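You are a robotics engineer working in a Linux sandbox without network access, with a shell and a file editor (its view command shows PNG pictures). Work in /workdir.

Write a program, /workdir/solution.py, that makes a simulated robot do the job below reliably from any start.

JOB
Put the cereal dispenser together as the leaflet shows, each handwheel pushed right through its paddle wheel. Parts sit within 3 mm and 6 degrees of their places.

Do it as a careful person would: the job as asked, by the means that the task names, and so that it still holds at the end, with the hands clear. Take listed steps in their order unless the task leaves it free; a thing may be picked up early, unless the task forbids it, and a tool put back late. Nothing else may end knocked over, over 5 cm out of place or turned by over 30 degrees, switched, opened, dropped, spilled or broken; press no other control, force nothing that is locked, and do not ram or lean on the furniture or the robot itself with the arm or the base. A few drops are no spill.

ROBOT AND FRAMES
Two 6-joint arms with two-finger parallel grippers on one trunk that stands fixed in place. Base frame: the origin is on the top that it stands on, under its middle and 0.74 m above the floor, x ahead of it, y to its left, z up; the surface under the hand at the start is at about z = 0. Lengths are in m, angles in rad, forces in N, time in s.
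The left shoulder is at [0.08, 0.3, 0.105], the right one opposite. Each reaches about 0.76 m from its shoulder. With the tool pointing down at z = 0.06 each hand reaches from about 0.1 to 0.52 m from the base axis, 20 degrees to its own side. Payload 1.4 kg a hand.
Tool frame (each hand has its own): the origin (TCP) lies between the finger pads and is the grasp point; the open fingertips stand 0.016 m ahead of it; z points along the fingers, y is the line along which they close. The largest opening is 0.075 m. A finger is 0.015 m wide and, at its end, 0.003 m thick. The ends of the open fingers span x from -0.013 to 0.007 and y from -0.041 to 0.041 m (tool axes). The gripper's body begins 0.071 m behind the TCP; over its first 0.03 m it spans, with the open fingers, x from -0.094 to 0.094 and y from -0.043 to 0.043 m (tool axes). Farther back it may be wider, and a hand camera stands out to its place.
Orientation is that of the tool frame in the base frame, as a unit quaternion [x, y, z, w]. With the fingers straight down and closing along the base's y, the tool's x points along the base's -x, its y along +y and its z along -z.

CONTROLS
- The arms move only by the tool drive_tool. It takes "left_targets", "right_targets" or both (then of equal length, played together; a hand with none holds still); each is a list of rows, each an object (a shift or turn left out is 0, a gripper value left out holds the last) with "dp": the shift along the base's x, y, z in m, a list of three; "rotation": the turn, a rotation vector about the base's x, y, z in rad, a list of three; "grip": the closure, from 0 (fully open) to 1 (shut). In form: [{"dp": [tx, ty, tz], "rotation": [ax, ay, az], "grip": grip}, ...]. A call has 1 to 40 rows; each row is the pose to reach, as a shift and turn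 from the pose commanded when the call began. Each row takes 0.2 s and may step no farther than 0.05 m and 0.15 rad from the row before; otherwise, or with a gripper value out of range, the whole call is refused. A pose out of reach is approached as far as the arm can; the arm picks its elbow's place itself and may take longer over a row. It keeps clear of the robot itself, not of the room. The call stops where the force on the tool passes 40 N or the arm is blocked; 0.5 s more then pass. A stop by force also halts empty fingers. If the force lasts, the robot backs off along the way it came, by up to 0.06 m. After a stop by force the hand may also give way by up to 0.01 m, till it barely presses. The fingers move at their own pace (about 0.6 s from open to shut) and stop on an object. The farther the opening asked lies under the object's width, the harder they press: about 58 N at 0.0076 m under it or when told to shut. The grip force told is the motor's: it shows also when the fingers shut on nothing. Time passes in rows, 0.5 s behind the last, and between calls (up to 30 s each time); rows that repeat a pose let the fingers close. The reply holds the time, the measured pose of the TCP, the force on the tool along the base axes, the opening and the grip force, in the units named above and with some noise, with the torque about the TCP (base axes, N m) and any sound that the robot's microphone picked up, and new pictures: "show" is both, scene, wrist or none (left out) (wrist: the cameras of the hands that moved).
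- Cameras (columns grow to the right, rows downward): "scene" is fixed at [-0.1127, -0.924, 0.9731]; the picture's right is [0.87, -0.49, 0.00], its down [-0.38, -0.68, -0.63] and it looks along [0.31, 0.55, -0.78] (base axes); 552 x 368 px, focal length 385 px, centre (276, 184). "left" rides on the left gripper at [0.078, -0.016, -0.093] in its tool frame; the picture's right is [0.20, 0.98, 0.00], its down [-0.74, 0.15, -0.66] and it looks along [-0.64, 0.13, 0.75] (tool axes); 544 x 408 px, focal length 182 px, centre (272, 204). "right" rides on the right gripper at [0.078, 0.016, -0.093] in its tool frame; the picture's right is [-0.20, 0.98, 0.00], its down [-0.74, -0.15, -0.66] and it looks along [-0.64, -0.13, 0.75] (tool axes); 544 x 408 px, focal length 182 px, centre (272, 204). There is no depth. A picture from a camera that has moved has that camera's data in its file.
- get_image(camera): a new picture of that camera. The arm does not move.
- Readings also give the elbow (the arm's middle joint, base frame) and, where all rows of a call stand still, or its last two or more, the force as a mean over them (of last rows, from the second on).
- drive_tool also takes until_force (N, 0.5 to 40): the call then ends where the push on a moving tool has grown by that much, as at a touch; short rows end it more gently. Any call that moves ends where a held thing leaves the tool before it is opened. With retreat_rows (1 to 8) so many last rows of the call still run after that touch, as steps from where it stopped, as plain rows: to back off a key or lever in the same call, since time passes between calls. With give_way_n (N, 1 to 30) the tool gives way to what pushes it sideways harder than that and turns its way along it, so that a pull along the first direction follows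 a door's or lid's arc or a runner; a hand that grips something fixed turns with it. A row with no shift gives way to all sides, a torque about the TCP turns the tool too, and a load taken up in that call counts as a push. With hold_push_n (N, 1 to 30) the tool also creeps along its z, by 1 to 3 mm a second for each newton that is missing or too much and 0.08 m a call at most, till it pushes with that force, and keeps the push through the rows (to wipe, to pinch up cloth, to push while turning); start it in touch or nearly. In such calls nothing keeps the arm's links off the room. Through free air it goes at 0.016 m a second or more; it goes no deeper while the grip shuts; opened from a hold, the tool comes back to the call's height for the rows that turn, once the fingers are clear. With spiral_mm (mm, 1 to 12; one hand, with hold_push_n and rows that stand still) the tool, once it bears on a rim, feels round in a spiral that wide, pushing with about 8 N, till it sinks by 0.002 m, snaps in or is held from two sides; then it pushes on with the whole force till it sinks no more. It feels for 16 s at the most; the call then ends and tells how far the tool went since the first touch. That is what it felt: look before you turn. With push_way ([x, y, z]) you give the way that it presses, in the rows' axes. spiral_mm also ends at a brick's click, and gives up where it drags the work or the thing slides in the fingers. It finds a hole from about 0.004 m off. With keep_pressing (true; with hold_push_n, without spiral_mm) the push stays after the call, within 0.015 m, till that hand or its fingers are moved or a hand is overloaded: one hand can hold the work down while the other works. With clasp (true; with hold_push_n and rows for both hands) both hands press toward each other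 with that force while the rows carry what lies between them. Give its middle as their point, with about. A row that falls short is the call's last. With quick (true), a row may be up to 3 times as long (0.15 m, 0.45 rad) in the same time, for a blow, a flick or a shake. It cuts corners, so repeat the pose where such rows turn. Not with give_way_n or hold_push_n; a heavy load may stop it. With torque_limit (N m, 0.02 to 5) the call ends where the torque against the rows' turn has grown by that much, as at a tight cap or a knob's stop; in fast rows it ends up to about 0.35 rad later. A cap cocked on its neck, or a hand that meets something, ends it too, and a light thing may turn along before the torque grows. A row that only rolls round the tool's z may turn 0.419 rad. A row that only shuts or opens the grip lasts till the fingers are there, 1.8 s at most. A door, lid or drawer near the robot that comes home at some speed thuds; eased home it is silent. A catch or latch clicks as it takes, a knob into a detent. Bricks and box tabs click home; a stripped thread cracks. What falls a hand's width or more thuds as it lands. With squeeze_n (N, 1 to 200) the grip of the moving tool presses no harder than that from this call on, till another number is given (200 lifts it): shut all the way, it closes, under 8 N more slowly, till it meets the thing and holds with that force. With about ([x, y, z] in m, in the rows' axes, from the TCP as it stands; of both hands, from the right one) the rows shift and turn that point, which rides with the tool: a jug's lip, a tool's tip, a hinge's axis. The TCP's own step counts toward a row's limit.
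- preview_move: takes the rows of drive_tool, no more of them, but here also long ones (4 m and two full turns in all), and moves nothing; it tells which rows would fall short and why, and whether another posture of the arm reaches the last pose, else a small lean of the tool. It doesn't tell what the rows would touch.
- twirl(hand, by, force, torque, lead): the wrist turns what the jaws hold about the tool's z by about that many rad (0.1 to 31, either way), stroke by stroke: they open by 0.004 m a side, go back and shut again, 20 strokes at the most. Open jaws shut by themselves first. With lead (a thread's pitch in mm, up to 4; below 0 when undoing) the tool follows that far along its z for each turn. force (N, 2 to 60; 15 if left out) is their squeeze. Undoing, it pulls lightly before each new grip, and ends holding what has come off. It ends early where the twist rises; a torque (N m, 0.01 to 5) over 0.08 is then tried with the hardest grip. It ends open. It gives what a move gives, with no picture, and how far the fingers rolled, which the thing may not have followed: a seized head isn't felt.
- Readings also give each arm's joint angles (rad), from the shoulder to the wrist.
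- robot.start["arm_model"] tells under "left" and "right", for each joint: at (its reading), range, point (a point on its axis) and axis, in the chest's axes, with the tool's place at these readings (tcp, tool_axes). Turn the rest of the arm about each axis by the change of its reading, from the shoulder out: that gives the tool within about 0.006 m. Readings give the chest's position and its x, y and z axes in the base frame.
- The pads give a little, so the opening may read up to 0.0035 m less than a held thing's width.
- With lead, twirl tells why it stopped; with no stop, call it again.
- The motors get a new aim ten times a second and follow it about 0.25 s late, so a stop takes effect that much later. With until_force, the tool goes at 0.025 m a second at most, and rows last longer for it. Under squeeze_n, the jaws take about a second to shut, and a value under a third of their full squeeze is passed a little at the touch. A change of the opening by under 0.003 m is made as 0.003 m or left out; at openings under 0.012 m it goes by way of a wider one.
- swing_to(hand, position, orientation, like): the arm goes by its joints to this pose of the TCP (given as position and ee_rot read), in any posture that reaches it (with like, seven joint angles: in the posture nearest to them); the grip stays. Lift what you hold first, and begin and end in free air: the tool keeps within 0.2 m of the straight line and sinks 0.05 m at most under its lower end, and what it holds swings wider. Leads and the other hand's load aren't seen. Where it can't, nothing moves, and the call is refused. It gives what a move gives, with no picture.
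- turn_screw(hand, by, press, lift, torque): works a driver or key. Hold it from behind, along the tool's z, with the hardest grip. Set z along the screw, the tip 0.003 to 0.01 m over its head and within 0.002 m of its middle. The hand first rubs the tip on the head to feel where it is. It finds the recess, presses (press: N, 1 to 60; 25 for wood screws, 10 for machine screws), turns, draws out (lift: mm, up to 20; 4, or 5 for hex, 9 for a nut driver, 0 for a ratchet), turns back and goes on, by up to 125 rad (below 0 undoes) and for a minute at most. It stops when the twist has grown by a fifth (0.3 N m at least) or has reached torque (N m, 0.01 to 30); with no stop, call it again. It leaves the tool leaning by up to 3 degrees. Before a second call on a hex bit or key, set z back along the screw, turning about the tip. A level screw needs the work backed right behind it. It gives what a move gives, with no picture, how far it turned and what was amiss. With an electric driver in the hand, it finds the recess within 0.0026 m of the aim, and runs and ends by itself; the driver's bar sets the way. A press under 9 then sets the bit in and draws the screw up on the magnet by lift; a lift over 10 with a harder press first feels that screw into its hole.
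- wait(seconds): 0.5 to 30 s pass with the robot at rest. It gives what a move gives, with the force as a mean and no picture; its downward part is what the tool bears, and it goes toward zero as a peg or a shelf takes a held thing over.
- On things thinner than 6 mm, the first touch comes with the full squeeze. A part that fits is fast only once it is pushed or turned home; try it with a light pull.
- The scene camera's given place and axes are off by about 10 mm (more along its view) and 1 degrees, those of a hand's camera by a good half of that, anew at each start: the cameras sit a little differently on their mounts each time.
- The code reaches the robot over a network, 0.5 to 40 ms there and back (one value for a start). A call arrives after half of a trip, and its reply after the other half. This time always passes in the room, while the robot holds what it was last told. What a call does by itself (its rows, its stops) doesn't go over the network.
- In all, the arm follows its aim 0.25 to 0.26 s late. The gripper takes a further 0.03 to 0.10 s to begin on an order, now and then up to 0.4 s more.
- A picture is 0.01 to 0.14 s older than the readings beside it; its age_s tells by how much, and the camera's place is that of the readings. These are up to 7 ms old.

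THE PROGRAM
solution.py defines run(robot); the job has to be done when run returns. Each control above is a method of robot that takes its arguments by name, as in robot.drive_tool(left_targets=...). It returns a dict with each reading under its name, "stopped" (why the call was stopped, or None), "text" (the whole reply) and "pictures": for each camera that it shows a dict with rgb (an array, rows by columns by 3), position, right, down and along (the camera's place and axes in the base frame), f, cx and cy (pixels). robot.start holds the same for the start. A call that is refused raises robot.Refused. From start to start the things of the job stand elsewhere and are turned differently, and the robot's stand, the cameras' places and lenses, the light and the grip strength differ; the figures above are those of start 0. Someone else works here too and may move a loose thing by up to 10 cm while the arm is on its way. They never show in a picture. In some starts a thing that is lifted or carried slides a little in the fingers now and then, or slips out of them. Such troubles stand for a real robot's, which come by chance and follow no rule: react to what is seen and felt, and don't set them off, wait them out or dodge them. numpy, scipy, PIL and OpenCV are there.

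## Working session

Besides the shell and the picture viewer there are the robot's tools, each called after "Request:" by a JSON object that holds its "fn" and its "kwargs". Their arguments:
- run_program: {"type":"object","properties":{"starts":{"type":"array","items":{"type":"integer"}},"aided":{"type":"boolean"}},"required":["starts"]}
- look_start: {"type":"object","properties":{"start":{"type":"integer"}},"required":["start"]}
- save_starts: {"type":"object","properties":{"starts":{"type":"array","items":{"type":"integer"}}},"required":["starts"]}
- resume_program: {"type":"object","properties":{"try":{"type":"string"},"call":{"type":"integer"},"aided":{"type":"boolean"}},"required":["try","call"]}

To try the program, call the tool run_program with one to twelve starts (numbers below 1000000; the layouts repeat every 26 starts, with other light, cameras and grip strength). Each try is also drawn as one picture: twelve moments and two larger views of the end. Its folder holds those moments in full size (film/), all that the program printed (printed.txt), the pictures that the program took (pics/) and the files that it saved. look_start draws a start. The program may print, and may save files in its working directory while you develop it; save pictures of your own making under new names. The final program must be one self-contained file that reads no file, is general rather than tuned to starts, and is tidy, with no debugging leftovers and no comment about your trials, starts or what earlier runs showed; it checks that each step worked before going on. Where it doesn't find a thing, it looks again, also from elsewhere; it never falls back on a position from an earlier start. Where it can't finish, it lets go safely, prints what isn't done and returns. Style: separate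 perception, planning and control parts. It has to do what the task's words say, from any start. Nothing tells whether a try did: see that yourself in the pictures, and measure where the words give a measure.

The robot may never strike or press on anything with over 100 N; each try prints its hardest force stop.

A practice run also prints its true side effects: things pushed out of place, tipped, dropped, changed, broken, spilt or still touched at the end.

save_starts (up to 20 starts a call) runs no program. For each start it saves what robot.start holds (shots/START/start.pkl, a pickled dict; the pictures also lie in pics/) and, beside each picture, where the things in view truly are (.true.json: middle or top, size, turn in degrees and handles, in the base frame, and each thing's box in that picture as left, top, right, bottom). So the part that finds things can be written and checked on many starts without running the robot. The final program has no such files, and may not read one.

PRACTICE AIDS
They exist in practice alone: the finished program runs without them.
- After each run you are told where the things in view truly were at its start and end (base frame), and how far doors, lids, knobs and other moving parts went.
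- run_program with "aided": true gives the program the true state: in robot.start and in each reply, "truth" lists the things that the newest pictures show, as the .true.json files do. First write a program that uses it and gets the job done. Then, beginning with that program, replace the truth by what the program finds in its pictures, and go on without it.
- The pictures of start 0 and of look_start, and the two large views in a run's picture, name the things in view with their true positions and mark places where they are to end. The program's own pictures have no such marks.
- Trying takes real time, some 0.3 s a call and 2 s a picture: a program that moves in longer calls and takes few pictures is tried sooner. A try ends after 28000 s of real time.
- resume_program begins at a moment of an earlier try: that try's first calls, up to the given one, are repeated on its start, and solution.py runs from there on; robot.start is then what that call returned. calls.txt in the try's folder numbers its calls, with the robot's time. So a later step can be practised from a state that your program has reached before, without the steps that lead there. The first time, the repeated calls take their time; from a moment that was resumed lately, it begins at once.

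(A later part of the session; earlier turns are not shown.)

```bash
cd /workdir && cat src/m_control.py src/n_handle.py
```

```text
# ======================================================================================
# Control: moving an arm and its fingers
# ======================================================================================

TREMOR = np.array([1.3, 1.0, -1.0, 1.0, 1.0, 1.0])
ROW_SHIFT, ROW_TURN, MOST_ROWS, STOP_GAP = 0.048, 0.145, 40, 1.2 * DEG


class Trouble(Exception):
    """Something did not work as planned; the gravity tells how much that speaks against trying it the same way again."""

    gravity = 1.8


class Change(Trouble):
    """A thing has moved or slipped, so the plan no longer holds."""

    gravity = 0.6


class Cramped(Trouble):
    """A row came too near the robot itself, or a joint's stop."""


class DeadEnd(Exception):
    """The job cannot be finished."""


def dead_bands(q):
    """How far each joint's aim has to lead before it moves; shoulder and elbow stick more as they bear more."""
    upper = UPPER_ARM * np.sin(q[..., 1])
    fore = (rot_y(q[..., 1] + q[..., 2] - np.pi / 2) @ FOREARM)[..., 0]
    bands = np.zeros(q.shape) + [0.4, 0.45, 0.75, 1.42, 1.0, 0.78]
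    bands[..., 1] += np.abs(4.5 * upper + 3.0 * fore + 0.1)
    bands[..., 2] += np.abs(2.1 * fore)
    return bands * DEG


def paced(q, durations):
    """Resamples postures so that each step lasts one row; the durations of the given steps are in rows."""
    clock = np.r_[0, np.cumsum(durations + 1e-9)]
    ticks = np.linspace(0, clock[-1], int(np.ceil(clock[-1])) + 1)[1:]
    return np.stack([np.interp(ticks, clock, joint) for joint in q.T], 1)


class Arm:
    """Drives one arm to true poses. Its aim is the posture last commanded, as the motors read it."""

    def __init__(self, robot, world, hand):
        self.robot, self.world, self.hand, self.tool = robot, world, hand, world.tools[hand]
        self.aim, self.reply, self.vigour = self.tool.q.copy(), robot.start, np.ones(6)

    def send(self, rows, grip=None):
        base, poses = tool_pose(self.hand, self.aim), tool_pose(self.hand, rows)
        targets = [{"dp": (pose[:3, 3] - base[:3, 3]).tolist(), "rotation": rot_log(pose[:3, :3] @ base[:3, :3].T).tolist()}
                   for pose in poses]
        if grip is not None:
            targets[0]["grip"] = float(np.clip(1 - grip / WIDEST, 0, 1))
        try:
            self.reply = self.robot.drive_tool(**{self.hand + "_targets": targets})
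        except self.robot.Refused as refusal:
            raise Trouble(f"a move was refused: {refusal}") from refusal
        self.world.note(self.reply)
        self.aim = self.tool.q.copy()
        if self.reply["stopped"]:
            raise Trouble(f"the {self.hand} arm {self.reply['stopped']}")
        if "short by" in self.reply["text"]:
            raise Cramped(f"the {self.hand} arm does not reach there")
        self.aim = rows[-1].copy()

    def readings_for(self, pose):
        """The joints' readings for a true pose. Where a joint is at its stop, the tool leans rather than leave its place."""
        q, error = joints_for(self.hand, pose) - self.tool.misreading(), self.tool.misreading()
        free = (q > LOWER + STOP_GAP) & (q < UPPER - STOP_GAP)
        q = np.clip(q, LOWER + STOP_GAP, UPPER - STOP_GAP)
        for _ in range(0 if free.all() else 4):
            reached, weights = tool_pose(self.hand, q + error), 1 / spread(1, 3)
            slopes = jacobian(self.hand, q + error, reached)[:, free] * weights[:, None]
            q[free] += np.linalg.lstsq(slopes, offset(reached, pose) * weights, rcond=1e-3)[0]
        return q

    def drive(self, rows, grip=None):
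        """Runs through postures, as the motors read them, with more rows where a step is too long."""
        steps, rows = [], np.clip(rows, LOWER + STOP_GAP, UPPER - STOP_GAP)
        for a, b in zip([self.aim, *rows], rows):
            poses = tool_pose(self.hand, np.array([a, b]))
            count = int(max(apart(*poses) / ROW_SHIFT, angle_between(*poses) / ROW_TURN)) + 1
            steps += list(np.linspace(a, b, count + 1)[1:])
        for chunk in np.array_split(np.array(steps), (len(steps) - 1) // MOST_ROWS + 1):
            self.send(chunk, grip)

    def trembling(self, rows, tail, strength=1.0):
        """Adds the small to and fro that frees the joints from their friction, dying away over the tail."""
        sizes = strength * np.r_[np.full(len(rows), 1.65), np.linspace(1.95, 1.05, tail), 0]
        rows = np.concatenate([rows, np.repeat(rows[-1:], tail + 1, 0)])
        return rows + (sizes * (-1) ** np.arange(len(rows)))[:, None] * TREMOR * self.vigour * dead_bands(rows)

    def learn_from_rest(self):
        """In free air and after a tremor the arm should rest where it is aimed; a joint that stuck needs more vigour."""
        errors = self.tool.q - self.aim
        self.vigour = np.clip(self.vigour + 0.15 * ramp(np.abs(errors), 0.25 * DEG, 0.5 * DEG) - 0.03, 0.95, 1.35)
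        self.aim += errors * (0.6 + 0.35 * ramp(np.abs(errors), 1 * DEG, 2.5 * DEG))

    def travel(self, path, body, grip=None, settle=False):
        """Follows true postures, slower where little room is left and toward the ends."""
        q = dense(path, 0.006)
        poses = tool_pose(self.hand, q)
        turns_by = angle_between(poses[1:], poses[:-1])
        strides = np.maximum(apart(poses[1:], poses[:-1]), 0.2 * turns_by)
        gone = np.cumsum(strides)
        speeds = np.minimum(np.clip(0.8 * body.clearance(q[1:]), 0.011, 0.04), 0.01 + 0.6 * np.minimum(gone, gone[-1] - gone))
        rows = paced(q, np.maximum(strides / speeds, np.maximum(turns_by, np.abs(np.diff(q, axis=0)).max(1)) / 0.125))
        lead = 0.8 * dead_bands(rows) * np.tanh(np.diff(rows, axis=0, prepend=q[:1]) / 0.006)
        rows = rows - self.tool.misreading()
        self.drive(np.concatenate([rows + lead, self.trembling(rows[-1:], 7) if settle else rows[-1:] + lead[-1:]]), grip)
        self.aim = np.clip(self.aim, self.tool.q - 3 * DEG, self.tool.q + 3 * DEG)
        if settle:
            self.learn_from_rest()

    def glide(self, targets, step=4 * MM, tail=8, free=True):
        """Moves the tool straight through true poses, freed from friction."""
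        poses = [self.tool.pose()]
        for target in targets:
            start = poses[-1]
            count = int(max(apart(start, target), 0.12 * angle_between(start, target)) / step) + 1
            poses += [blend(start, target, share) for share in np.linspace(0, 1, count + 1)[1:]]
        rows = np.array([self.readings_for(pose) for pose in poses[1:]])
        lead = 0.2 * dead_bands(rows) * np.tanh(np.diff(rows, axis=0, prepend=self.tool.q[None]) / 0.006)
        lead[-1] = 0
        try:
            self.drive(self.trembling(rows + lead, tail))
        except Cramped:
            self.drive(self.trembling(rows[np.argmin(norm(rows - self.aim)):], tail, 0.45))
        if free:
            if apart(self.tool.pose(), poses[-1]) > 6 * MM and norm(self.reply[self.hand + "_contact_force"]) > 12:
                raise Trouble(f"the {self.hand} hand has met something")
            self.learn_from_rest()

    def spiral(self, target, along, inner, outer):
        """Leads the tool once round a true pose, ever wider and back to it, across the way along which it presses."""
        count = int(3.5 * (inner + outer) / (1.6 * MM)) + 2
        radii = np.r_[np.linspace(inner, outer, count), outer / 2, 0]
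        angles = np.r_[np.linspace(0, 7, count), 7.5, 0]
        shifts = radii[:, None] * np.c_[np.cos(angles), np.sin(angles)] @ np.linalg.svd(along[None])[2][1:]
        self.drive(self.trembling(joints_for(self.hand, shifted(target, shifts)) - self.tool.misreading(), 2))

    def haul(self, path):
        """Moves the tool along true poses against a drag, aiming ahead by as much as the soft joints give."""
        lead, k = np.zeros(6), 0
        for _ in range(len(path) + 14):
            wanted = self.readings_for(path[k])
            self.drive(np.linspace(self.aim, wanted + lead, 4)[1:])
            lead = np.clip(lead + 0.8 * (wanted - self.tool.q), -30 * DEG, 30 * DEG)
            behind = apart(self.tool.pose(), path[k])
            if (k == len(path) - 1 and behind < 5 * MM) or norm(self.reply[self.hand + "_contact_force"]) > 30:
                break
            k = min(k + (behind < 0.012), len(path) - 1)

    def relax(self):
        count = int(np.abs(self.aim - self.tool.q).max() / (3 * DEG)) + 1
        self.drive(np.linspace(self.aim, self.tool.q, count + 1)[1:])

    def grip(self, opening):
        self.send(self.aim[None], opening)


# ======================================================================================
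# Control: taking a part, putting it in its place and checking that it is there
# ======================================================================================

PRESS = 2.5 * MM


class Hand:
    """One arm, guided by the eyes."""

    def __init__(self, robot, world, eyes, name):
        self.world, self.eyes, self.name = world, eyes, name
        self.arm, self.tool = Arm(robot, world, name), world.tools[name]
        self.gripped = None

    def look(self, watched=()):
        return self.eyes.look(self.name, watched)

    def body(self, opening=0.0):
        """The arm, with what it holds, in the room as it is now."""
        idle = self.world.tools[other(self.name)]
        room = Room(self.world.layout(), self.world.rests + arm_boxes(idle.hand, idle.joints()))
        load = [carry(part.local, part.kind.skin) for part in self.world.known() if part.parent is self.tool]
        return Body(self.tool, room, max(opening, self.tool.opening), *load)

    def go(self, goal, grip=None, settle=False, short=0.0):
        """Goes to a tool pose, or stops that far short of it. Tells whether there was a way to go."""
        body = self.body(grip or 0.0)
        path = Route(body, self.tool.joints(), joints_for(self.name, goal)).find()
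        if path is None:
            raise Trouble(f"the {self.name} arm finds no clear way")
        path = dense(path, 0.01)
        count = np.flatnonzero(apart(tool_pose(self.name, path), goal) >= short).max(initial=0)
        if count:
            self.arm.travel(path[:count + 1], body, grip, settle)
        return count > 0

    def park(self):
        if np.abs(self.tool.joints() - PARKED[self.name]).max() > 8 * DEG:
            self.go(tool_pose(self.name, PARKED[self.name]))

    def rise(self):
        """Goes straight up from the start, over everything that stands on the table."""
        start = self.tool.pose()
        outward = unit((start[:3, 3] - arm_root(self.name)) * [1, 1, 0])
        pitched = rot_exp(np.cross(outward, UP) * 22 * DEG) @ start[:3, :3]
        poses = np.array([start, shifted(start, 0.015 * UP), frame(start[:3, 3] + 0.1 * UP - 0.04 * outward, pitched)])
        self.arm.travel(joints_for(self.name, poses), self.body())

    def withdraw(self, shift):
        self.arm.glide([shifted(self.tool.pose(), shift)], step=5 * MM, tail=3, free=False)

    def confirm(self, part, expected):
        """Makes sure that a part still lies where the plan has it. Tells whether it showed."""
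        sight = self.look([part])
        if part.misses or not part.known:
            raise Change(f"the {part.name} is not where it was")
        part.relabel(part.pose(), expected)
        if apart(part.pose(), expected) > 0.012 or angle_between(part.pose(), expected) > 10 * DEG:
            raise Change(f"the {part.name} has moved")
        return part in sight.fits

    def approach(self, part, hold):
        """Brings the open hand over a part, with a look from a safe distance on the way."""
        relative = inverse(hold.place.pose) @ hold.tool
        hover = lambda: shifted(part.pose() @ relative, hold.back)
        shown = self.go(hover(), hold.grasp.opening, short=0.08) and self.confirm(part, hold.place.pose)
        self.go(hover(), hold.grasp.opening, settle=True)
        for _ in range(3):
            if not (self.confirm(part, hold.place.pose) or shown):
                raise Trouble(f"the {part.name} does not show from above")
            if apart(self.tool.pose(), hover()) < 6 * MM:
                break
            self.arm.glide([hover()])
        return hover(), part.pose() @ relative

    def close_on(self, part, hover, target, grasp):
        self.arm.glide([hover, target], step=5 * MM)
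        if apart(self.tool.pose(), target) > 1.5 * MM:
            self.arm.glide([target])
        self.arm.grip(0.0)
        if abs(self.tool.opening + 1.2 * MM - grasp.width) > 4 * MM:
            raise Trouble(f"the fingers did not close on the {part.name} as they should")

    def take(self, part, hold):
        hover, target = self.approach(part, hold)
        try:
            self.close_on(part, hover, target, hold.grasp)
        except Trouble:
            self.arm.relax()
            self.arm.grip(hold.grasp.opening)
            self.withdraw(hover[:3, 3] - self.tool.pose()[:3, 3])
            raise
        variants = part.kind.symmetries @ hold.grasp.pose
        actual = inverse(part.pose()) @ self.tool.pose()
        nominal = variants[np.argmin(angle_between(variants, actual) + 10 * apart(variants, actual))]
        grasp = nudged(nominal, offset(nominal, actual) * [1, 0, 1, 0, 1, 0])
        part.put(self.tool, inverse(grasp), spread((2, 0.7, 2), (1.5, 3, 1.5)))
        part.grasp, self.gripped = hold.grasp, self.tool.opening
        self.withdraw(hold.place.way)
        self.watch_held(part)

    def watch_held(self, part, others=()):
        """Sees how a part sits in the fingers now, and whether some others have moved. Tells what showed."""
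        part.loosen(spread((0.5, 0.2, 0.5), (0.3, 0.6, 0.3)))
        sight = self.look([part, *others])
        if part.misses == 1:
            sight = self.look([part, *others])
        if self.has_lost(part):
            raise Change(f"the {part.name} has slipped out of the fingers")
        return sight.fits

    def has_lost(self, part):
        return self.tool.opening < self.gripped - 5 * MM or (part.misses > 1 and self.tool.opening < 0.5 * self.gripped + 0.3 * MM)

    def carry_near(self, part, place):
        """Carries a part toward its place, and makes sure from a safe distance that nothing has moved there."""
        supports = [(support, support.pose()) for support in place.supports]
        if self.go(shifted(place.pose, place.way) @ inverse(part.local), short=0.11):
            self.eyes.look("scene")
            self.watch_held(part, place.supports[-1:])
        if any(not support.known or apart(support.pose(), pose) > 0.015 for support, pose in supports):
            raise Change("the stand has moved")

    def vantage(self, part, seat):
        """A tool pose near the front of a seat from which its supports show past the held part, and whether they will."""
        front, body = seat.pose_at(norm(seat.way)) @ inverse(part.local), self.body()
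        draws = np.random.default_rng(0).uniform(-1, 1, (2, 120, 3))
        tilts = Rotation.from_rotvec(draws[0] * np.linspace(-0.3, 0.55, 120).clip(0)[:, None]).as_matrix()
        poses = frame(front[:3, 3] + draws[1] * [0.065, 0.065, 0.02] + 0.035 * UP, tilts @ front[:3, :3])
        q = joints_for(self.name, poses)
        poses = poses[(body.spare(q) > 0.1) & (body.clearance(q) > 0.02)]
        shown = np.array([self.eyes.would_show(self.name, pose, seat.place().supports).sum() for pose in poses])
        for k in np.argsort(1500 * apart(poses, front) + 200 * angle_between(poses, front) - 80 * np.sqrt(np.minimum(shown, 200) / 30)):
            if Route(body, *joints_for(self.name, np.array([poses[k], front]))).is_straight(0.01):
                return poses[k], shown[k] > 60
        return front, False

    def align(self, part, seat):
        """Brings a held part right in front of its seat, looking and correcting in turn, and asking less each time."""
        for slack in np.geomspace(1, 3.5, 14) * MM:
            ready = seat.depth + 0.02 * part.kind.radius + 2 * slack
            self.arm.glide([seat.pose_at(ready) @ inverse(part.local)])
            across, along = seat.misfit(ready)
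            if across < slack and abs(along) < 2 * slack:
                self.watch_held(part)
                if part.misses > 1:
                    raise Trouble(f"it does not show how the {part.name} sits in the fingers")
                across, along = seat.misfit(ready)
                if across < 1.2 * slack and abs(along) < 3 * slack:
                    return
        raise Trouble(f"the {part.name} does not come in line with its place")

    def press(self, part, seat, aside, gap, snug, enough):
        """Moves a held part on till that gap is left, feeling round where it bears on a rim. Tells if it got there."""
        target = lambda beyond: shifted(seat.pose_at(gap or -beyond), aside * (gap > 0)) @ inverse(part.local)
        self.arm.glide([target(PRESS)], step=2 * MM, tail=5, free=False)
        for inner, (outer, beyond) in zip([1 * MM, *seat.feels[:, 0]], seat.feels):
            if seat.misfit(gap)[1] < snug:
                break
            self.arm.spiral(target(beyond), seat.direction(), inner, outer)
        self.watch_held(part)
        return seat.misfit(gap)[1] < enough

    def nest(self, part, seat):
        """Sets a part between low rails: the corner by the hand first, well inside, then against the rails, then flat."""
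        half = np.abs(part.kind.skin).max(0)[:2] / MM
        sides = np.where(inverse(part.local)[:2, 3] < 0, -1, 1)
        corner = at(*sides * half)

        def target(outward, height, rise):
            slopes = sides * rise / (2 * half)
            tipped = corner @ at(*sides * outward, height, rot_x(-slopes[1]) @ rot_y(slopes[0])) @ inverse(corner)
            return seat.pose() @ tipped @ inverse(part.local)

        for step in ((-5, 8, 7.5), (-5, -4.5, 7.5), (4.5, -4.5, 7.5), (4, -4, 0), (0, -3, 0)):
            self.arm.glide([target(*step)], step=2 * MM, tail=3, free=False)
        self.watch_held(part)
        return seat.misfit(0.0)[1] < seat.slack

    def engage(self, part, seat):
        """Takes a part from right in front of its seat into it. A leaning tool gives way outward, so it aims inward."""
        if not len(seat.feels):
            return self.nest(part, seat)
        aside = seat.next_aim() - seat.shallow * 2.5 * MM * self.tool.pose()[:3, 2] * [1, 1, 0]
        past_rim, home = seat.stages()
        if not (self.press(part, seat, aside, *past_rim) and self.press(part, seat, aside, *home)):
            return False
        return seat.misfit(0.0)[1] < seat.snug + 1 * MM or self.press(part, seat, aside, *home)

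    def insert(self, part, seat):
        front, supports = lambda: seat.pose_at(norm(seat.way)) @ inverse(part.local), seat.place().supports
        vantage, in_sight = self.vantage(part, seat)
        self.go(vantage)
        if not set(supports) & set(self.watch_held(part, supports[-1:])) and in_sight:
            raise Trouble(f"the place for the {part.name} does not show")
        self.go(front(), settle=True)
        for _ in range(4):
            self.align(part, seat)
            if self.engage(part, seat):
                return
            self.withdraw((seat.depth + 3 * MM - seat.misfit(0.0)[1]) * seat.direction())
        seat.support.suspect = True
        self.arm.glide([front()], tail=3)
        raise Trouble(f"the {part.name} does not go in")

    def centre(self, part, seat):
        """Draws the parts under a seated one back to the middle of their play."""
        if seat.shallow and norm(seat.off_centre()) > 0.8 * MM:
            self.arm.glide([shifted(seat.pose_at(-1 * MM), -seat.off_centre()) @ inverse(part.local)], tail=6, free=False)

    def set_down(self, part, place):
        tool = lambda shift: shifted(place.pose, shift) @ inverse(part.local)
        self.go(tool(place.way), settle=True)
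        self.watch_held(part)
        for beyond in (1.5 * MM, 7 * MM):
            self.arm.glide([tool(-beyond * UP)], step=3 * MM, tail=4, free=False)
            if (part.pose() - place.pose)[2, 3] < 6 * MM:
                return
        self.withdraw(place.way)
        raise Trouble(f"the {part.name} does not come down on the table")

    def slide(self, part, place):
        """Draws a heavy part over the table."""
        start = part.kind.level(part.pose())
        count = int(max(apart(start, place.pose), part.kind.radius * angle_between(start, place.pose)) / 0.01) + 1
        self.arm.haul([blend(start, place.pose, k / count) @ inverse(start) @ self.tool.pose() for k in range(1, count + 1)])
        part.loosen(spread((3, 1, 3), (2, 6, 2)))
        self.watch_held(part)

    def let_go(self, part, seat):
        self.arm.relax()
        self.arm.grip(part.grasp.release())
        if seat:
            part.put(seat.support.part, seat.local, seat.play)
            seat.support.part.loosen(spread((1, 1, 0), (0, 0, 0.3)))
        else:
            part.lay(part.kind.level(part.pose()), 5, 4)

    def push_home(self, seat, opening=9 * MM):
        """Pushes with the fingers on the knob of a handwheel that has been let go, as it may jam while it is held."""
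        start, balls = self.tool.pose(), gripper_balls(self.name, opening)[:FINGER_COUNT]
        x, y, z = carry(inverse(seat.pose()) @ start, balls[:, :3]).T
        touch = np.max(y + balls[:, 3], where=np.hypot(x, z) < KNOB_RADIUS * MM + balls[:, 3] / 2, initial=KNOB_FACE * MM) - KNOB_FACE * MM
        before = lambda gap: shifted(start, (touch + gap) * seat.direction())
        self.arm.glide([before(12 * MM)], tail=4)
        self.arm.grip(opening)
        self.arm.glide([before(-8 * MM)], step=2.5 * MM, tail=5, free=False)
        self.arm.glide([before(12 * MM)], tail=2, free=False)
        self.arm.grip(seat.part.grasp.release())

    def put(self, part, hold, seat):
        """Brings a held part to its place and lets go. Tells whether it then showed."""
        if seat:
            self.carry_near(part, hold.place)
            self.insert(part, seat)
            self.centre(part, seat)
        elif hold.place.way.any():
            self.carry_near(part, hold.place)
            self.set_down(part, hold.place)
        else:
            self.slide(part, hold.place)
        self.let_go(part, seat)
        if seat and "handwheel" in part.name:
            self.push_home(seat)
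        self.withdraw(hold.back)
        return part in self.look([part]).fits
```

```bash
cd /workdir && cat src/d_parts.py src/f_world.py src/p_job.py
```

```text
# ======================================================================================
# The parts: how they look, lie and may be held
# ======================================================================================

def turns(rotate, count):
    return turned(rotate(np.arange(count) * 2 * np.pi / count))


class Grasp:
    """The tool's pose in a part's axes, with the width gripped and the opening to come in with.

    A grasp that is only planned keeps the full margins; one that has been made needs just a share of them.
    """

    def __init__(self, pose, width, opening, cost=0.0, margins=1.0):
        self.pose, self.width, self.opening, self.cost, self.margins = pose, width, opening, cost, margins

    def release(self):
        return min(self.opening, self.width + 13 * MM)


def pinches(spot, depth, width, opening, leans, best_lean=0, cost=0.0):
    """Grasps that close along the spot's y, with the fingertips that far below it, at each lean."""
    tip = np.array([(6, 0, 16), (-3, 0, 16), (-11, 0, 11), (-29, 0, -11), (-65, 0, -51)])
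    found = []
    for lean in leans:
        rotation = rot_y(-lean * DEG) @ FINGERS_DOWN
        height = -depth - (tip @ rotation.T)[:, 2].min()
        back = -(rotation @ [-1, 0, 16 - min(depth / 2, 8)])[0]
        found.append(Grasp(spot @ at(back, 0, height, rotation), width * MM, opening * MM, cost + ((lean - best_lean) / 40) ** 2))
    return found


class Kind:
    """What alike parts share.

    Lies are the poses in which such a part rests on the table, the usual one first; marks are spots of a known colour.
    The fingers may come at it slanted sideways by one of the slants; it then tips up as they close.
    """

    def __init__(self, shape, symmetries, lies, grasps, marks=None, slants=(0,)):
        self.shape, self.symmetries, self.lies, self.grasps = shape, symmetries, lies, grasps
        self.slants, self.skin = np.array(slants) * DEG, shape.skin()
        corners = shape.triangles.reshape(-1, 3)
        self.middle = (corners.min(0) + corners.max(0)) / 2
        self.radius = norm(corners - self.middle).max()
        self.marks = marks or [(shape.colour, self.middle)]

    def nearest_lie(self, pose):
        lies = np.concatenate([lie @ self.symmetries for lie in self.lies])
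        return lies[np.argmax(lies[:, 2, :3] @ pose[2, :3])]

    def level(self, pose):
        """The resting pose nearest to a pose."""
        lie = self.nearest_lie(pose)
        turn = pose[:3, :3] @ lie[:3, :3].T
        flat = rot_z(np.arctan2(turn[1, 0] - turn[0, 1], turn[0, 0] + turn[1, 1]))
        return frame(np.r_[pose[:2, 3], lie[2, 3]], flat @ lie[:3, :3])

    def tipped(self, pose):
        return np.max((self.lies[0] @ self.symmetries)[:, 2, :3] @ pose[2, :3]) < 0.7

    def headings(self, lie, step):
        """The turns on the table that make a difference to a part that lies like this."""
        alike = np.sum((lie @ self.symmetries @ inverse(lie))[:, 2, 2] > 0.999)
        return np.arange(0, 2 * np.pi / alike - 1e-6, step)


ACROSS = turned(rot_z(np.pi / 2))
WINDOW_X, PIN_X, HOLE_Z, KNOB_RADIUS, KNOB_FACE = 60, 128, 51, 17, -42.3


def stand_kind():
    s = Shape("steel")
    s.block(139.7, 62.1, 3.7, 16, bevel=2.8)
    s.keep_clear(140, 62, 0, 20)
    for side in (-1, 1):
        s.block(8.6, 29, 16, 109.4, at(side * PIN_X), caps=(0, 1), unseen=(0,), bevel=0.8)
        s.loft([(circle(4.9, 12), 109.4), (circle(4.9, 12), 130)], at(side * PIN_X), caps=(0, 1), round_sides=True,
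               unseen=(0,), bevel=2)
        s.block(89.4, 1.35, 16, 19.8, at(0, side * 43), caps=(0, 1))
        s.block(1.35, 29.4, 16, 19.8, at(side * 103), caps=(0, 1))
        s.block(27.9, 6.3, 5.1, 16.15, at(side * WINDOW_X, -56), colour="green" if side > 0 else "orange")
        s.keep_clear(8.5, 28.5, 18, 110, side * PIN_X)
        s.keep_clear(5, 5, 110, 130, side * PIN_X)
    grasps = [g for side in (-1, 1) for turn in turns(rot_z, 2)
              for g in pinches(at(side * PIN_X, 0, 109.5) @ ACROSS @ turn, 35, 17.2, 45, range(-30, 51, 10))]
    marks = [("orange", np.array([-WINDOW_X, -56, 16]) * MM), ("green", np.array([WINDOW_X, -56, 16]) * MM)]
    return Kind(s, turns(rot_z, 1), [at()], grasps, marks)


def tray_kind():
    s = Shape("black")
    outer, inner = square(100, 39.9, 7.1), square(97.6, 37.5, 4.7)
    s.loft([(outer, 0), (outer, 20), (inner, 20), (inner, 2.5)], round_sides=True, soft=(0, 1, 2), unseen=(3,), bevel=(7.5, 1.1, 1.1, 0))
    s.keep_clear(100, 40, 0, 2.5)
    s.keep_walls_clear(100, 40, 2.5, 20)
    grasps = [g for turn in turns(rot_z, 2) for x in (0, -15, 15, -45, 45)
              for g in pinches(at(x, 38.8, 20) @ turn, 12.5, 2.5, 30, range(-40, 41, 10), 0, (x / 30) ** 2)]
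    grasps += [g for turn in turns(rot_z, 2)
               for g in pinches(at(98.5, 0, 20) @ ACROSS @ turn, 12.5, 2.5, 30, range(-30, 41, 10), 0, 1.5)]
    return Kind(s, turns(rot_z, 2), [at()], grasps, slants=(0, -8, 8, -16, 16))


def bridge_kind():
    s = Shape("black")
    edge = [(-140, -22), (-96, -22), (-96, -36), (-24, -36), (-24, -18), (24, -18), (24, -36), (96, -36), (96, -22), (140, -22)]
    outline = np.array(edge + [(-x, -y) for x, y in edge])
    s.loft([(outline, -5.8), (outline, 5.8)], solid=False)
    for facing in (-1, 1):
        s.plate(24, 18, 6 * facing, facing=facing)
        for side in (-1, 1):
            s.plate(22, 22, 6 * facing, at(side * 118), facing)
            s.mark(circle(5.5, 12), at(side * PIN_X, 0, 6 * facing, rot_x((1 - facing) * np.pi / 2)))
            for bar in (-1, 1):
                s.plate(36, 6.9, 6 * facing, at(side * WINDOW_X, bar * 29.1), facing)
                s.plate(6.9, 22.2, 6 * facing, at(side * WINDOW_X + bar * 29.1), facing)
    for side in (-1, 1):
        s.loft([(square(22.2, 22.2), 5.8), (square(22.2, 22.2), -5.8)], at(side * WINDOW_X), caps=(1, -1), solid=False)
        s.keep_clear(36, 36, -6, 6, side * WINDOW_X)
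        s.keep_clear(22, 22, -6, 6, side * 118)
    s.keep_clear(24, 18, -6, 6)
    symmetries = np.concatenate([turns(rot_z, 2), turns(rot_z, 2) @ turned(rot_x(np.pi))])
    return Kind(s, symmetries, [at(z=6)], pinches(at(z=6), 10.5, 36, 58, range(-30, 31, 10), -10),
                slants=(0, -6, 6, -12, 12))


def chute_kind():
    s = Shape("white")
    outer, inner, spout, bore = square(29, 29, 3.7), square(25.9, 25.9, 0.5), square(20.4, 20.4, 1), square(17.5, 17.5, 0.5)
    s.loft([(spout, 0), (spout, 16), (outer, 16), (outer, 66), (inner, 66), (inner, 26), (bore, 16), (bore, 0)],
           caps=(0, 0), round_sides=True, unseen=(1, 5, 6))
    for side in (-1, 1):
        s.mark(circle(4.5, 12), at(0, side * 29, HOLE_Z, rot_x(-side * np.pi / 2)))
    s.keep_walls_clear(29, 29, 16, 66)
    s.keep_clear(21, 21, 0, 16)
    grasps = [g for turn in turns(rot_z, 4)[:2] for g in pinches(at(z=66) @ turn, 22, 58, 75, [*range(-60, 61, 10), 90], 5)]
    grasps += [g for turn in turns(rot_z, 4)[:2] for flip in turns(rot_z, 2)
               for g in pinches(turn @ at(0, 27.5, 66) @ flip, 14, 3.1, 28, range(-20, 21, 10), 0, 2.0)]
    on_side = at(0, 33, 29, rot_x(90 * DEG))
    return Kind(s, turns(rot_z, 2), [at(), on_side, on_side @ ACROSS], grasps)


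def paddle_kind():
    s = Shape("red")
    s.loft([(circle(7.3, 12), -25.3), (circle(7.3, 12), 25.3)], ALONG_Y, round_sides=True)
    for turn in turns(rot_z, 6):
        s.block(6.75, 1.1, -19.25, 19.25, ALONG_Y @ turn @ at(14.05))
    for side in (-1, 1):
        s.mark(circle(4.4, 12), at(0, side * 25.3, 0, rot_x(-side * np.pi / 2)))
    s.keep_clear(12, 25, -19, 19)
    s.keep_clear(21, 19, -3, 3)
    symmetries = np.concatenate([turns(rot_y, 6), turns(rot_y, 6) @ turned(rot_z(np.pi))])
    return Kind(s, symmetries, [at(z=18.7), at(0, 0, 26, rot_x(63 * DEG))],
                pinches(at(z=18.5) @ ACROSS, 11, 22.7, 40, range(-40, 51, 10), 0))


def handwheel_kind(colour):
    s = Shape(colour)
    s.loft([(circle(KNOB_RADIUS), KNOB_FACE), (circle(KNOB_RADIUS), -21.4)], ALONG_Y, round_sides=True, bevel=2.6)
    s.loft([(circle(7, 12), -21.4), (circle(7, 12), -18.7)], ALONG_Y, caps=(0, 1), round_sides=True, unseen=(0,))
    s.loft([(circle(4.07, 12), -18.7), (circle(4.07, 12), 39), (circle(2.7, 12), 42.5)], ALONG_Y, caps=(0, 1),
           round_sides=True, soft=(1, 2), colour="steel")
    s.keep_clear(15, 11, -15, 15, 0, -32)
    s.keep_clear(4, 32, -4, 4, 0, 10.5)
    grasps = [g for turn in turns(rot_z, 2)
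              for g in pinches(at(0, -34, 5) @ ACROSS @ turn, 11, 34.4, 56, range(-30, 51, 10), 0)]
    lies = [at(z=KNOB_RADIUS), at(0, 0, -KNOB_FACE, rot_x(90 * DEG))]
    return Kind(s, turns(rot_y, 24), lies, grasps, [(colour, np.array([0, -32, 0]) * MM)])


def hopper_kind():
    s = Shape("haze", clear=True)
    s.loft([(square(half, half), z) for half, z in ((25.5, 0), (25.5, 11.8), (47.5, 39.5), (47.5, 130), (44.6, 130))], caps=(0, 0))
    s.keep_walls_clear(47.5, 47.5, 30, 130)
    s.keep_clear(28, 28, 0, 30)
    grasps = [g for turn in turns(rot_z, 2) for g in pinches(at(0, 46, 130) @ turn, 24, 2, 30, range(-50, 51, 10), 20)]
    grasps += pinches(at(25, 0, 5, rot_y(90 * DEG)) @ at(rotation=rot_z(np.pi)), 34, 51, 72, (0,), cost=3.0)
    return Kind(s, turns(rot_z, 4), [at(), at(0, 65, 47.5, rot_x(90 * DEG))], grasps)


def lid_kind(colour):
    s = Shape(colour)
    plug = square(43.7, 43.7, 3.4)
    s.loft([(plug, 0), (plug, 8.4)], round_sides=True, unseen=(1,), bevel=(1.8, 0))
    s.block(48.3, 48.3, 8.4, 11.1, bevel=0.3)
    s.loft([(circle(9.2), 11.1), (circle(9.5), 23.5), (circle(11.8), 28.2), (circle(11.8), 32)], caps=(0, 1), round_sides=True,
           soft=(1, 2), bevel=(0, 0, 0, 0.8))
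    s.keep_clear(48.5, 48.5, 0, 10)
    s.keep_clear(9, 9, 10, 32)
    grasps = [g for turn in turns(rot_z, 24)[:6] for g in pinches(at(z=32) @ turn, 17, 22, 48, range(-50, 51, 10), 20)]
    return Kind(s, turns(rot_z, 4), [at()], grasps, [(colour, np.array([0, 0, 11]) * MM)])


def finger_shape(hand, opening):
    """The fingers as their camera sees them; the carriage and the body only hide."""
    s, half = Shape("finger"), opening / MM / 2
    for side in (-1, 1):
        root = -67 if side == -SIDES[hand] else -61.5
        rings = [(np.array([(6, 0.3), (6, thick), (6 - wide, thick), (6 - wide, hollow)]) + [0, half], z)
                 for z, wide, thick, hollow in ((root, 85, 23.3, 3.2), (-50.5, 71, 23.8, 3.2), (-10.6, 35.4, 7.3, 0.8),
                                                (11, 16.7, 3.3, 0), (16, 8.9, 2.4, -0.2))]
        s.loft([((ring * [1, side])[::side], z) for ring, z in rings], round_sides=True, soft=(4,), unseen=(0, 1, 2, 3))
    count = len(s.edges)
    s.block(8, 20, -80, -60.5, at(-2, -SIDES[hand] * (half - 17)))
    s.block(20, 14, -80, -60, at(-70, SIDES[hand] * (half + 10)))
    s.block(47, 49, -100, -70, at(-44))
    s.edges, s.outline_only = s.edges[:count], s.outline_only[:count]
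    return s


# ======================================================================================
# Perception: what is believed about the arms, the cameras and the parts (a Kalman filter)
# ======================================================================================

class Belief:
    """The joint covariance of the errors of everything that is estimated."""

    def __init__(self):
        self.covariance, self.members = np.zeros((0, 0)), []

    def enrol(self, member, deviations):
        start = len(self.covariance)
        self.covariance = np.pad(self.covariance, (0, len(deviations)))
        self.members.append(member)
        slots = slice(start, len(self.covariance))
        self.covariance[slots, slots] = np.diag(deviations ** 2)
        return slots

    def change(self, slots, mapping, added):
        self.covariance[slots] = mapping @ self.covariance[slots]
        self.covariance[:, slots] = self.covariance[:, slots] @ mapping.T
        self.covariance[slots, slots] += added

    def doubt(self, twists, floor):
        return twists @ self.covariance @ twists.T + np.diag(floor ** 2)

    def learn(self, twists, fit, floor):
        weights, pull = fit.likelihood()
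        gain = self.covariance @ twists.T @ np.linalg.inv(np.eye(6) + weights @ self.doubt(twists, floor))
        self.covariance -= gain @ weights @ twists @ self.covariance
        self.covariance = (self.covariance + self.covariance.T) / 2
        change = gain @ pull
        for member in self.members:
            member.correct(change[member.slots])


class Node:
    """A pose that is estimated relative to its parent, or to the robot's base if it has none."""

    def __init__(self, belief, parent, local, deviations):
        self.belief, self.parent, self.local = belief, parent, local
        self.slots = belief.enrol(self, deviations)

    def pose(self):
        return self.local if self.parent is None else self.parent.pose() @ self.local

    def twists(self):
        """The twist of this pose, in its own axes, for each of the belief's errors."""
        if self.parent is None:
            out = np.zeros((6, len(self.belief.covariance)))
        else:
            out = adjoint(inverse(self.local)) @ self.parent.twists()
        out[:, self.slots] += np.eye(6)
        return out

    def correct(self, change):
        self.local = nudged(self.local, change)

    def looseness(self, deviations):
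        """The covariance of a doubt given in the parent's axes; what a tool holds turns about the fingers."""
        back = inverse(self.local)
        root = adjoint(back if isinstance(self.parent, Tool) else turned(back[:3, :3])) * deviations
        return root @ root.T

    def loosen(self, deviations, kept=1.0):
        self.belief.change(self.slots, kept * np.eye(6), self.looseness(deviations))

    def put(self, parent, local, deviations):
        self.parent, self.local = parent, local
        self.loosen(deviations, kept=0.0)


class Tool:
    """Where a tool truly is: its joints read wrong by a fixed part and by one that changes with posture."""

    FIXED = np.array([1.5, 1.5, 1.5, 1.8, 1.8, 2.5]) * DEG
    CHANGING = np.array([0.2, 0.3, 0.3, 0.35, 0.35, 0.35]) * DEG

    def __init__(self, belief, hand, q, opening):
        self.belief, self.hand, self.q, self.opening = belief, hand, q, opening
        self.errors = np.zeros(12)
        self.slots = belief.enrol(self, np.r_[self.FIXED, self.CHANGING])

    def misreading(self):
        return self.errors[:6] + self.errors[6:]

    def joints(self):
        return self.q + self.misreading()

    def pose(self):
        return tool_pose(self.hand, self.joints())

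    def spare(self, q):
        """The joints' room in a true posture; their stops go by the readings."""
        return joint_room(q - self.misreading())

    def twists(self):
        out = np.zeros((6, len(self.belief.covariance)))
        out[:, self.slots] = np.tile(jacobian(self.hand, self.joints(), self.pose()), 2)
        return out

    def correct(self, change):
        self.errors += change

    def moved(self, q, opening):
        kept = np.exp(-min(0.02, 4 * norm(q - self.q)) - norm(q - self.q) / 1.2)
        self.errors[6:] *= kept
        changing = slice(self.slots.start + 6, self.slots.stop)
        self.belief.change(changing, kept * np.eye(6), np.diag(self.CHANGING ** 2 * (1 - kept ** 2)))
        self.q, self.opening = q, opening


class Part(Node):
    """A part of the dispenser. Its parent is the tool that holds it or the part that it sits on."""

    def __init__(self, belief, name, kind):
        super().__init__(belief, None, at(), np.zeros(6))
        self.name, self.kind, self.known = name, kind, False
        self.misses = self.sightings = self.credit = self.holes_seen = self.times_moved = 0
        self.grasp, self.fallen = None, False

    def held(self):
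        return isinstance(self.parent, Tool)

    def seated(self):
        return isinstance(self.parent, Part)

    def middle(self):
        return carry(self.pose(), self.kind.middle)

    def lay(self, pose, shift, turn):
        """Believes the part to lie on the table, within that many millimetres and degrees."""
        self.put(None, pose, spread((shift, shift, 0.3), (0.3, 0.3, turn)))
        self.known, self.misses = True, 0

    def unseat(self):
        """Believes the part to hang loosely where it is."""
        self.put(None, self.pose(), spread(2, 2))

    def lose(self):
        """Believes the part to have fallen from where it was."""
        self.put(None, self.pose(), spread(50, 30))
        self.known, self.fallen = False, True

    def relabel(self, pose, wanted):
        """Takes that one of its alike orientations which brings the pose nearest to the wanted one."""
        self.turn_axes(self.kind.symmetries[np.argmin(angle_between(pose @ self.kind.symmetries, wanted))])

    def turn_axes(self, turn):
        self.local = self.local @ turn
        self.belief.change(self.slots, adjoint(inverse(turn)), 0.0)

    def overlaps(self, other):
        points = carry(inverse(other.pose()) @ self.pose(), self.kind.skin)
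        low, high = other.kind.skin.min(0) + 4 * MM, other.kind.skin.max(0) - 4 * MM
        return np.mean(np.all((points > low - [0, 0, 0.01]) & (points < high), 1)) > 0.12


def joints_read(reply, hand):
    """The posture as the motors read it; the tool's pose tells it more steadily than the joints' angles."""
    return joints_for(hand, frame(reply[hand + "_position"], Rotation.from_quat(reply[hand + "_ee_rot"]).as_matrix()))


SPARE_HOPPERS = 2


class World:
    """Everything that is believed. At first it has room for more hoppers than there are, as they are easily mistaken."""

    def __init__(self, start):
        self.belief = Belief()
        self.tools = {hand: Tool(self.belief, hand, joints_read(start, hand), start[hand + "_finger_gap"]) for hand in SIDES}
        self.cameras = {"scene": Node(self.belief, None, View(start["pictures"]["scene"]).told_pose, spread((9, 9, 15), 1.0))}
        for hand, tool in self.tools.items():
            mount = inverse(tool.pose()) @ View(start["pictures"][hand]).told_pose
            self.cameras[hand] = Node(self.belief, tool, mount, spread((4.5, 4.5, 7), 0.55))
        chute, paddle, hopper = chute_kind(), paddle_kind(), hopper_kind()
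        kinds = [("stand", stand_kind()), ("tray", tray_kind()), ("bridge", bridge_kind())]
        for colour in ("orange", "green"):
            kinds += [("chute", chute), ("paddle wheel", paddle), ("hopper", hopper),
                      (colour + " handwheel", handwheel_kind(colour)), (colour + " lid", lid_kind(colour))]
        self.parts = [Part(self.belief, name, kind) for name, kind in kinds + SPARE_HOPPERS * [("hopper", hopper)]]
        self.rests, self.setbacks, self.bare_spots, self.caution = [], [], [], 1.0

    def note(self, reply):
        for hand, tool in self.tools.items():
            tool.moved(joints_read(reply, hand), reply[hand + "_finger_gap"])

    def named(self, name):
        return [part for part in self.parts if part.name == name]

    def known(self):
        return [part for part in self.parts if part.known]

    def held(self):
        return [part for part in self.parts if part.held()]

    def forget(self, part):
        """Notes that a hand's camera has not found a part where it was believed to lie."""
        part.known = False
        self.bare_spots.append((part.kind, part.pose()))

    def drop_doubles(self):
        """Where two alike parts are believed to lie in one place, one of them has yet to be found."""
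        for pair in combinations([part for part in self.known() if part.parent is None], 2):
            if pair[0].kind is pair[1].kind and norm(pair[0].middle() - pair[1].middle()) < 0.6 * pair[0].kind.radius:
                min(pair, key=lambda part: part.credit).known = False

    def best_hoppers(self):
        return sorted(self.named("hopper"), key=lambda part: -part.credit * part.known)[:2]

    def drop_spares(self):
        self.parts = [part for part in self.parts if part.name != "hopper" or part in self.best_hoppers()]

    def missing(self):
        """The parts whose places are not known for sure."""
        parts = [part for part in self.parts if part.name != "hopper"] + self.best_hoppers()
        return [part for part in parts if not part.known or part.misses and part.parent is None or part.sightings < 1 + part.kind.shape.clear]

    def layout(self):
        return {part: part.pose() for part in self.known() if not part.held()}


# ======================================================================================
# The job: looking round, moving one part after the other, and coping with troubles
# ======================================================================================

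SURVEY = {"left": (-55, -10), "right": (65, 25, -25, -70)}
WHOLE_TABLE = np.mgrid[0.08:0.5:0.05, -0.85:0.36:0.05, 0.02:1].reshape(3, -1).T
MOST_STEPS, DOUBTFUL = 70, 0.95


def overview(hand, azimuth):
    """A tool pose near the shoulder from which the camera sees much of the table."""
    return tool_pose(hand, posture(hand, azimuth * DEG, np.array(0.17), np.array(0.205), 20 * DEG))


class Job:
    def __init__(self, robot):
        self.world = World(robot.start)
        self.eyes = Eyes(robot, self.world)
        self.hands = {name: Hand(robot, self.world, self.eyes, name) for name in SIDES}
        self.planner = None
        for camera in ("scene", "left", "right"):
            self.eyes.study(camera, robot.start["pictures"][camera])

    def survey(self):
        for hand in self.hands.values():
            hand.rise()
        for name, azimuths in SURVEY.items():
            for k, azimuth in enumerate(azimuths):
                self.hands[name].go(overview(name, azimuth), WIDEST * (1 - k % 2 * 0.6))
                self.hands[name].look()
            self.hands[name].park()
        self.eyes.look("scene")
        self.search()
        self.world.drop_spares()
        self.world.rests = [(part.pose() @ at(0, 28, -7), (16, 7, 10)) for part in self.world.known() if "handwheel" in part.name]
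        self.planner = Planner(self.world)

    def look_from(self, candidates, visited, watched=()):
        """Looks from the first of the lookouts that a hand gets to."""
        for _, name, pose in candidates[:3]:
            visited.append((name, pose))
            with suppress(Trouble):
                self.hands[other(name)].park()
                self.hands[name].go(pose, WIDEST)
                return self.hands[name].look(watched).fits
        return {}

    def search(self):
        """Looks from one place after another for the parts whose places are not known."""
        visited = []
        for count in range(1, 15):
            if not self.world.missing():
                break
            nearness = [np.exp(-(norm((WHOLE_TABLE - part.middle())[:, :2]) / (0.06 if part.known else 0.12)) ** 2)
                        for part in self.world.missing() if part.pose()[:2, 3].any()]
            odds = sum(near / (near.sum() + 0.1) for near in nearness) + np.full(len(WHOLE_TABLE), 0.25 / len(WHOLE_TABLE))
            self.look_from(lookouts(self.world, WHOLE_TABLE, odds, visited), visited)
            if count % 4 == 0:
                self.eyes.look("scene")

    def inspect(self, seats, visited):
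        """Looks at seated parts from where they show best. Tells which of them showed."""
        parts = [seat.part for seat in seats]
        near = lookouts(self.world, np.array([part.middle() for part in parts]), np.ones(len(parts)), visited)[:40]
        shown = lambda entry: entry[0] * np.minimum(self.eyes.would_show(*entry[1:], parts), 120).sum()
        return set(self.look_from(sorted(near, key=shown, reverse=True), visited, parts))

    def verify(self, seat, shown):
        """Looks again at a part that did not show in its seat, or seemed to be off it, and reopens the seat if it is."""
        part, visited, seat.suspect = seat.part, [], False
        for _ in range(3):
            if shown and len(visited) >= (2 if seat.fault() > DOUBTFUL else seat.shallow):
                break
            shown = part in self.inspect([seat], visited)
        if not shown and part.misses > 2:
            part.lose()
            raise Change(f"the {part.name} is not in its place")
        seat.sound = seat.fault() < DOUBTFUL
        if not seat.sound and part.times_moved < MOST_MOVES:
            part.unseat()
            raise Change(f"the {part.name} does not sit right")

    def carry_out(self, move):
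        hand, part, hold = self.hands[move.put.hand], move.part, move.take
        self.hands[other(hand.name)].park()
        try:
            if not part.held():
                hand.take(part, move.take)
            hold = move.put
            put = move.put if part is self.planner.stand else self.planner.as_held(move)
            if put is None:
                raise Trouble(f"the {part.name} cannot be put there as it is held")
            part.relabel(put.tool @ part.local, put.place.pose)
            shown = hand.put(part, put, move.seat)
        except Trouble as trouble:
            self.world.setbacks.append((hold, trouble.gravity))
            raise
        part.times_moved += 1
        if move.seat:
            self.verify(move.seat, shown)

    def recover(self):
        """After a trouble, finds out whether the hands still have what they held."""
        for part in self.world.held():
            hand = self.hands[part.parent.hand]
            hand.look([part])
            hand.look([part])
            if hand.has_lost(part):
                part.lose()
            elif part is self.planner.stand:
                with suppress(Trouble):
                    hand.let_go(part, None)
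        self.eyes.look("scene")

    def last_check(self):
        """Looks over the whole dispenser, and again at each part on its outside that seems to have shifted."""
        seats, visited, shown = self.planner.seats, [], set()
        for _ in range(3):
            shown |= self.inspect([seat for seat in seats if seat.part not in shown and seat.part.name != "paddle wheel"] or seats, visited)
        for seat in seats:
            if "lid" in seat.part.name or "handwheel" in seat.part.name:
                self.verify(seat, seat.part in shown)

    def step(self):
        """Does the next thing that is to be done. Tells whether there was one."""
        if not self.world.held():
            self.search()
            for seat in self.planner.seats:
                if seat.suspect and seat.taken() and not any(part.parent is seat.part for part in self.world.parts):
                    self.verify(seat, False)
        if not self.planner.open_seats():
            self.last_check()
            return False
        move = self.planner.next_move()
        if move is None:
            raise DeadEnd(f"the hands find no way to put the {self.planner.open_seats()[0].part.name} in")
        self.carry_out(move)
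        return True

    def assemble(self):
        self.survey()
        for _ in range(MOST_STEPS):
            try:
                if not self.step():
                    return
            except Trouble as trouble:
                print(f"Trying again, as {trouble}.")
                self.recover()
        raise DeadEnd("too many attempts have failed")

    def finish(self):
        """Lays down what is still held, takes the hands away, has a last look and tells what is not done."""
        for _ in range(3):
            for part in self.world.held():
                move = next(filter(self.planner.has_routes, self.planner.lay_down(part)), None)
                if move:
                    with suppress(Trouble):
                        self.carry_out(move)
        for hand in self.hands.values():
            with suppress(Trouble):
                hand.park()
        if self.planner is None:
            print("Not done: nothing has been put together.")
            return
        with suppress(Trouble):
            self.hands["left"].go(overview("left", -70), WIDEST)
            self.hands["left"].look()
        undone = [seat.part.name for seat in self.planner.seats if not (seat.taken() and seat.sound)]
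        print(f"Not done, or not in its place: {', '.join(undone)}." if undone else "The dispenser is put together.")


def run(robot):
    job = Job(robot)
    try:
        job.assemble()
    except (DeadEnd, Trouble) as reason:
        print(f"Stopping, as {reason}.")
    finally:
        job.finish()
```

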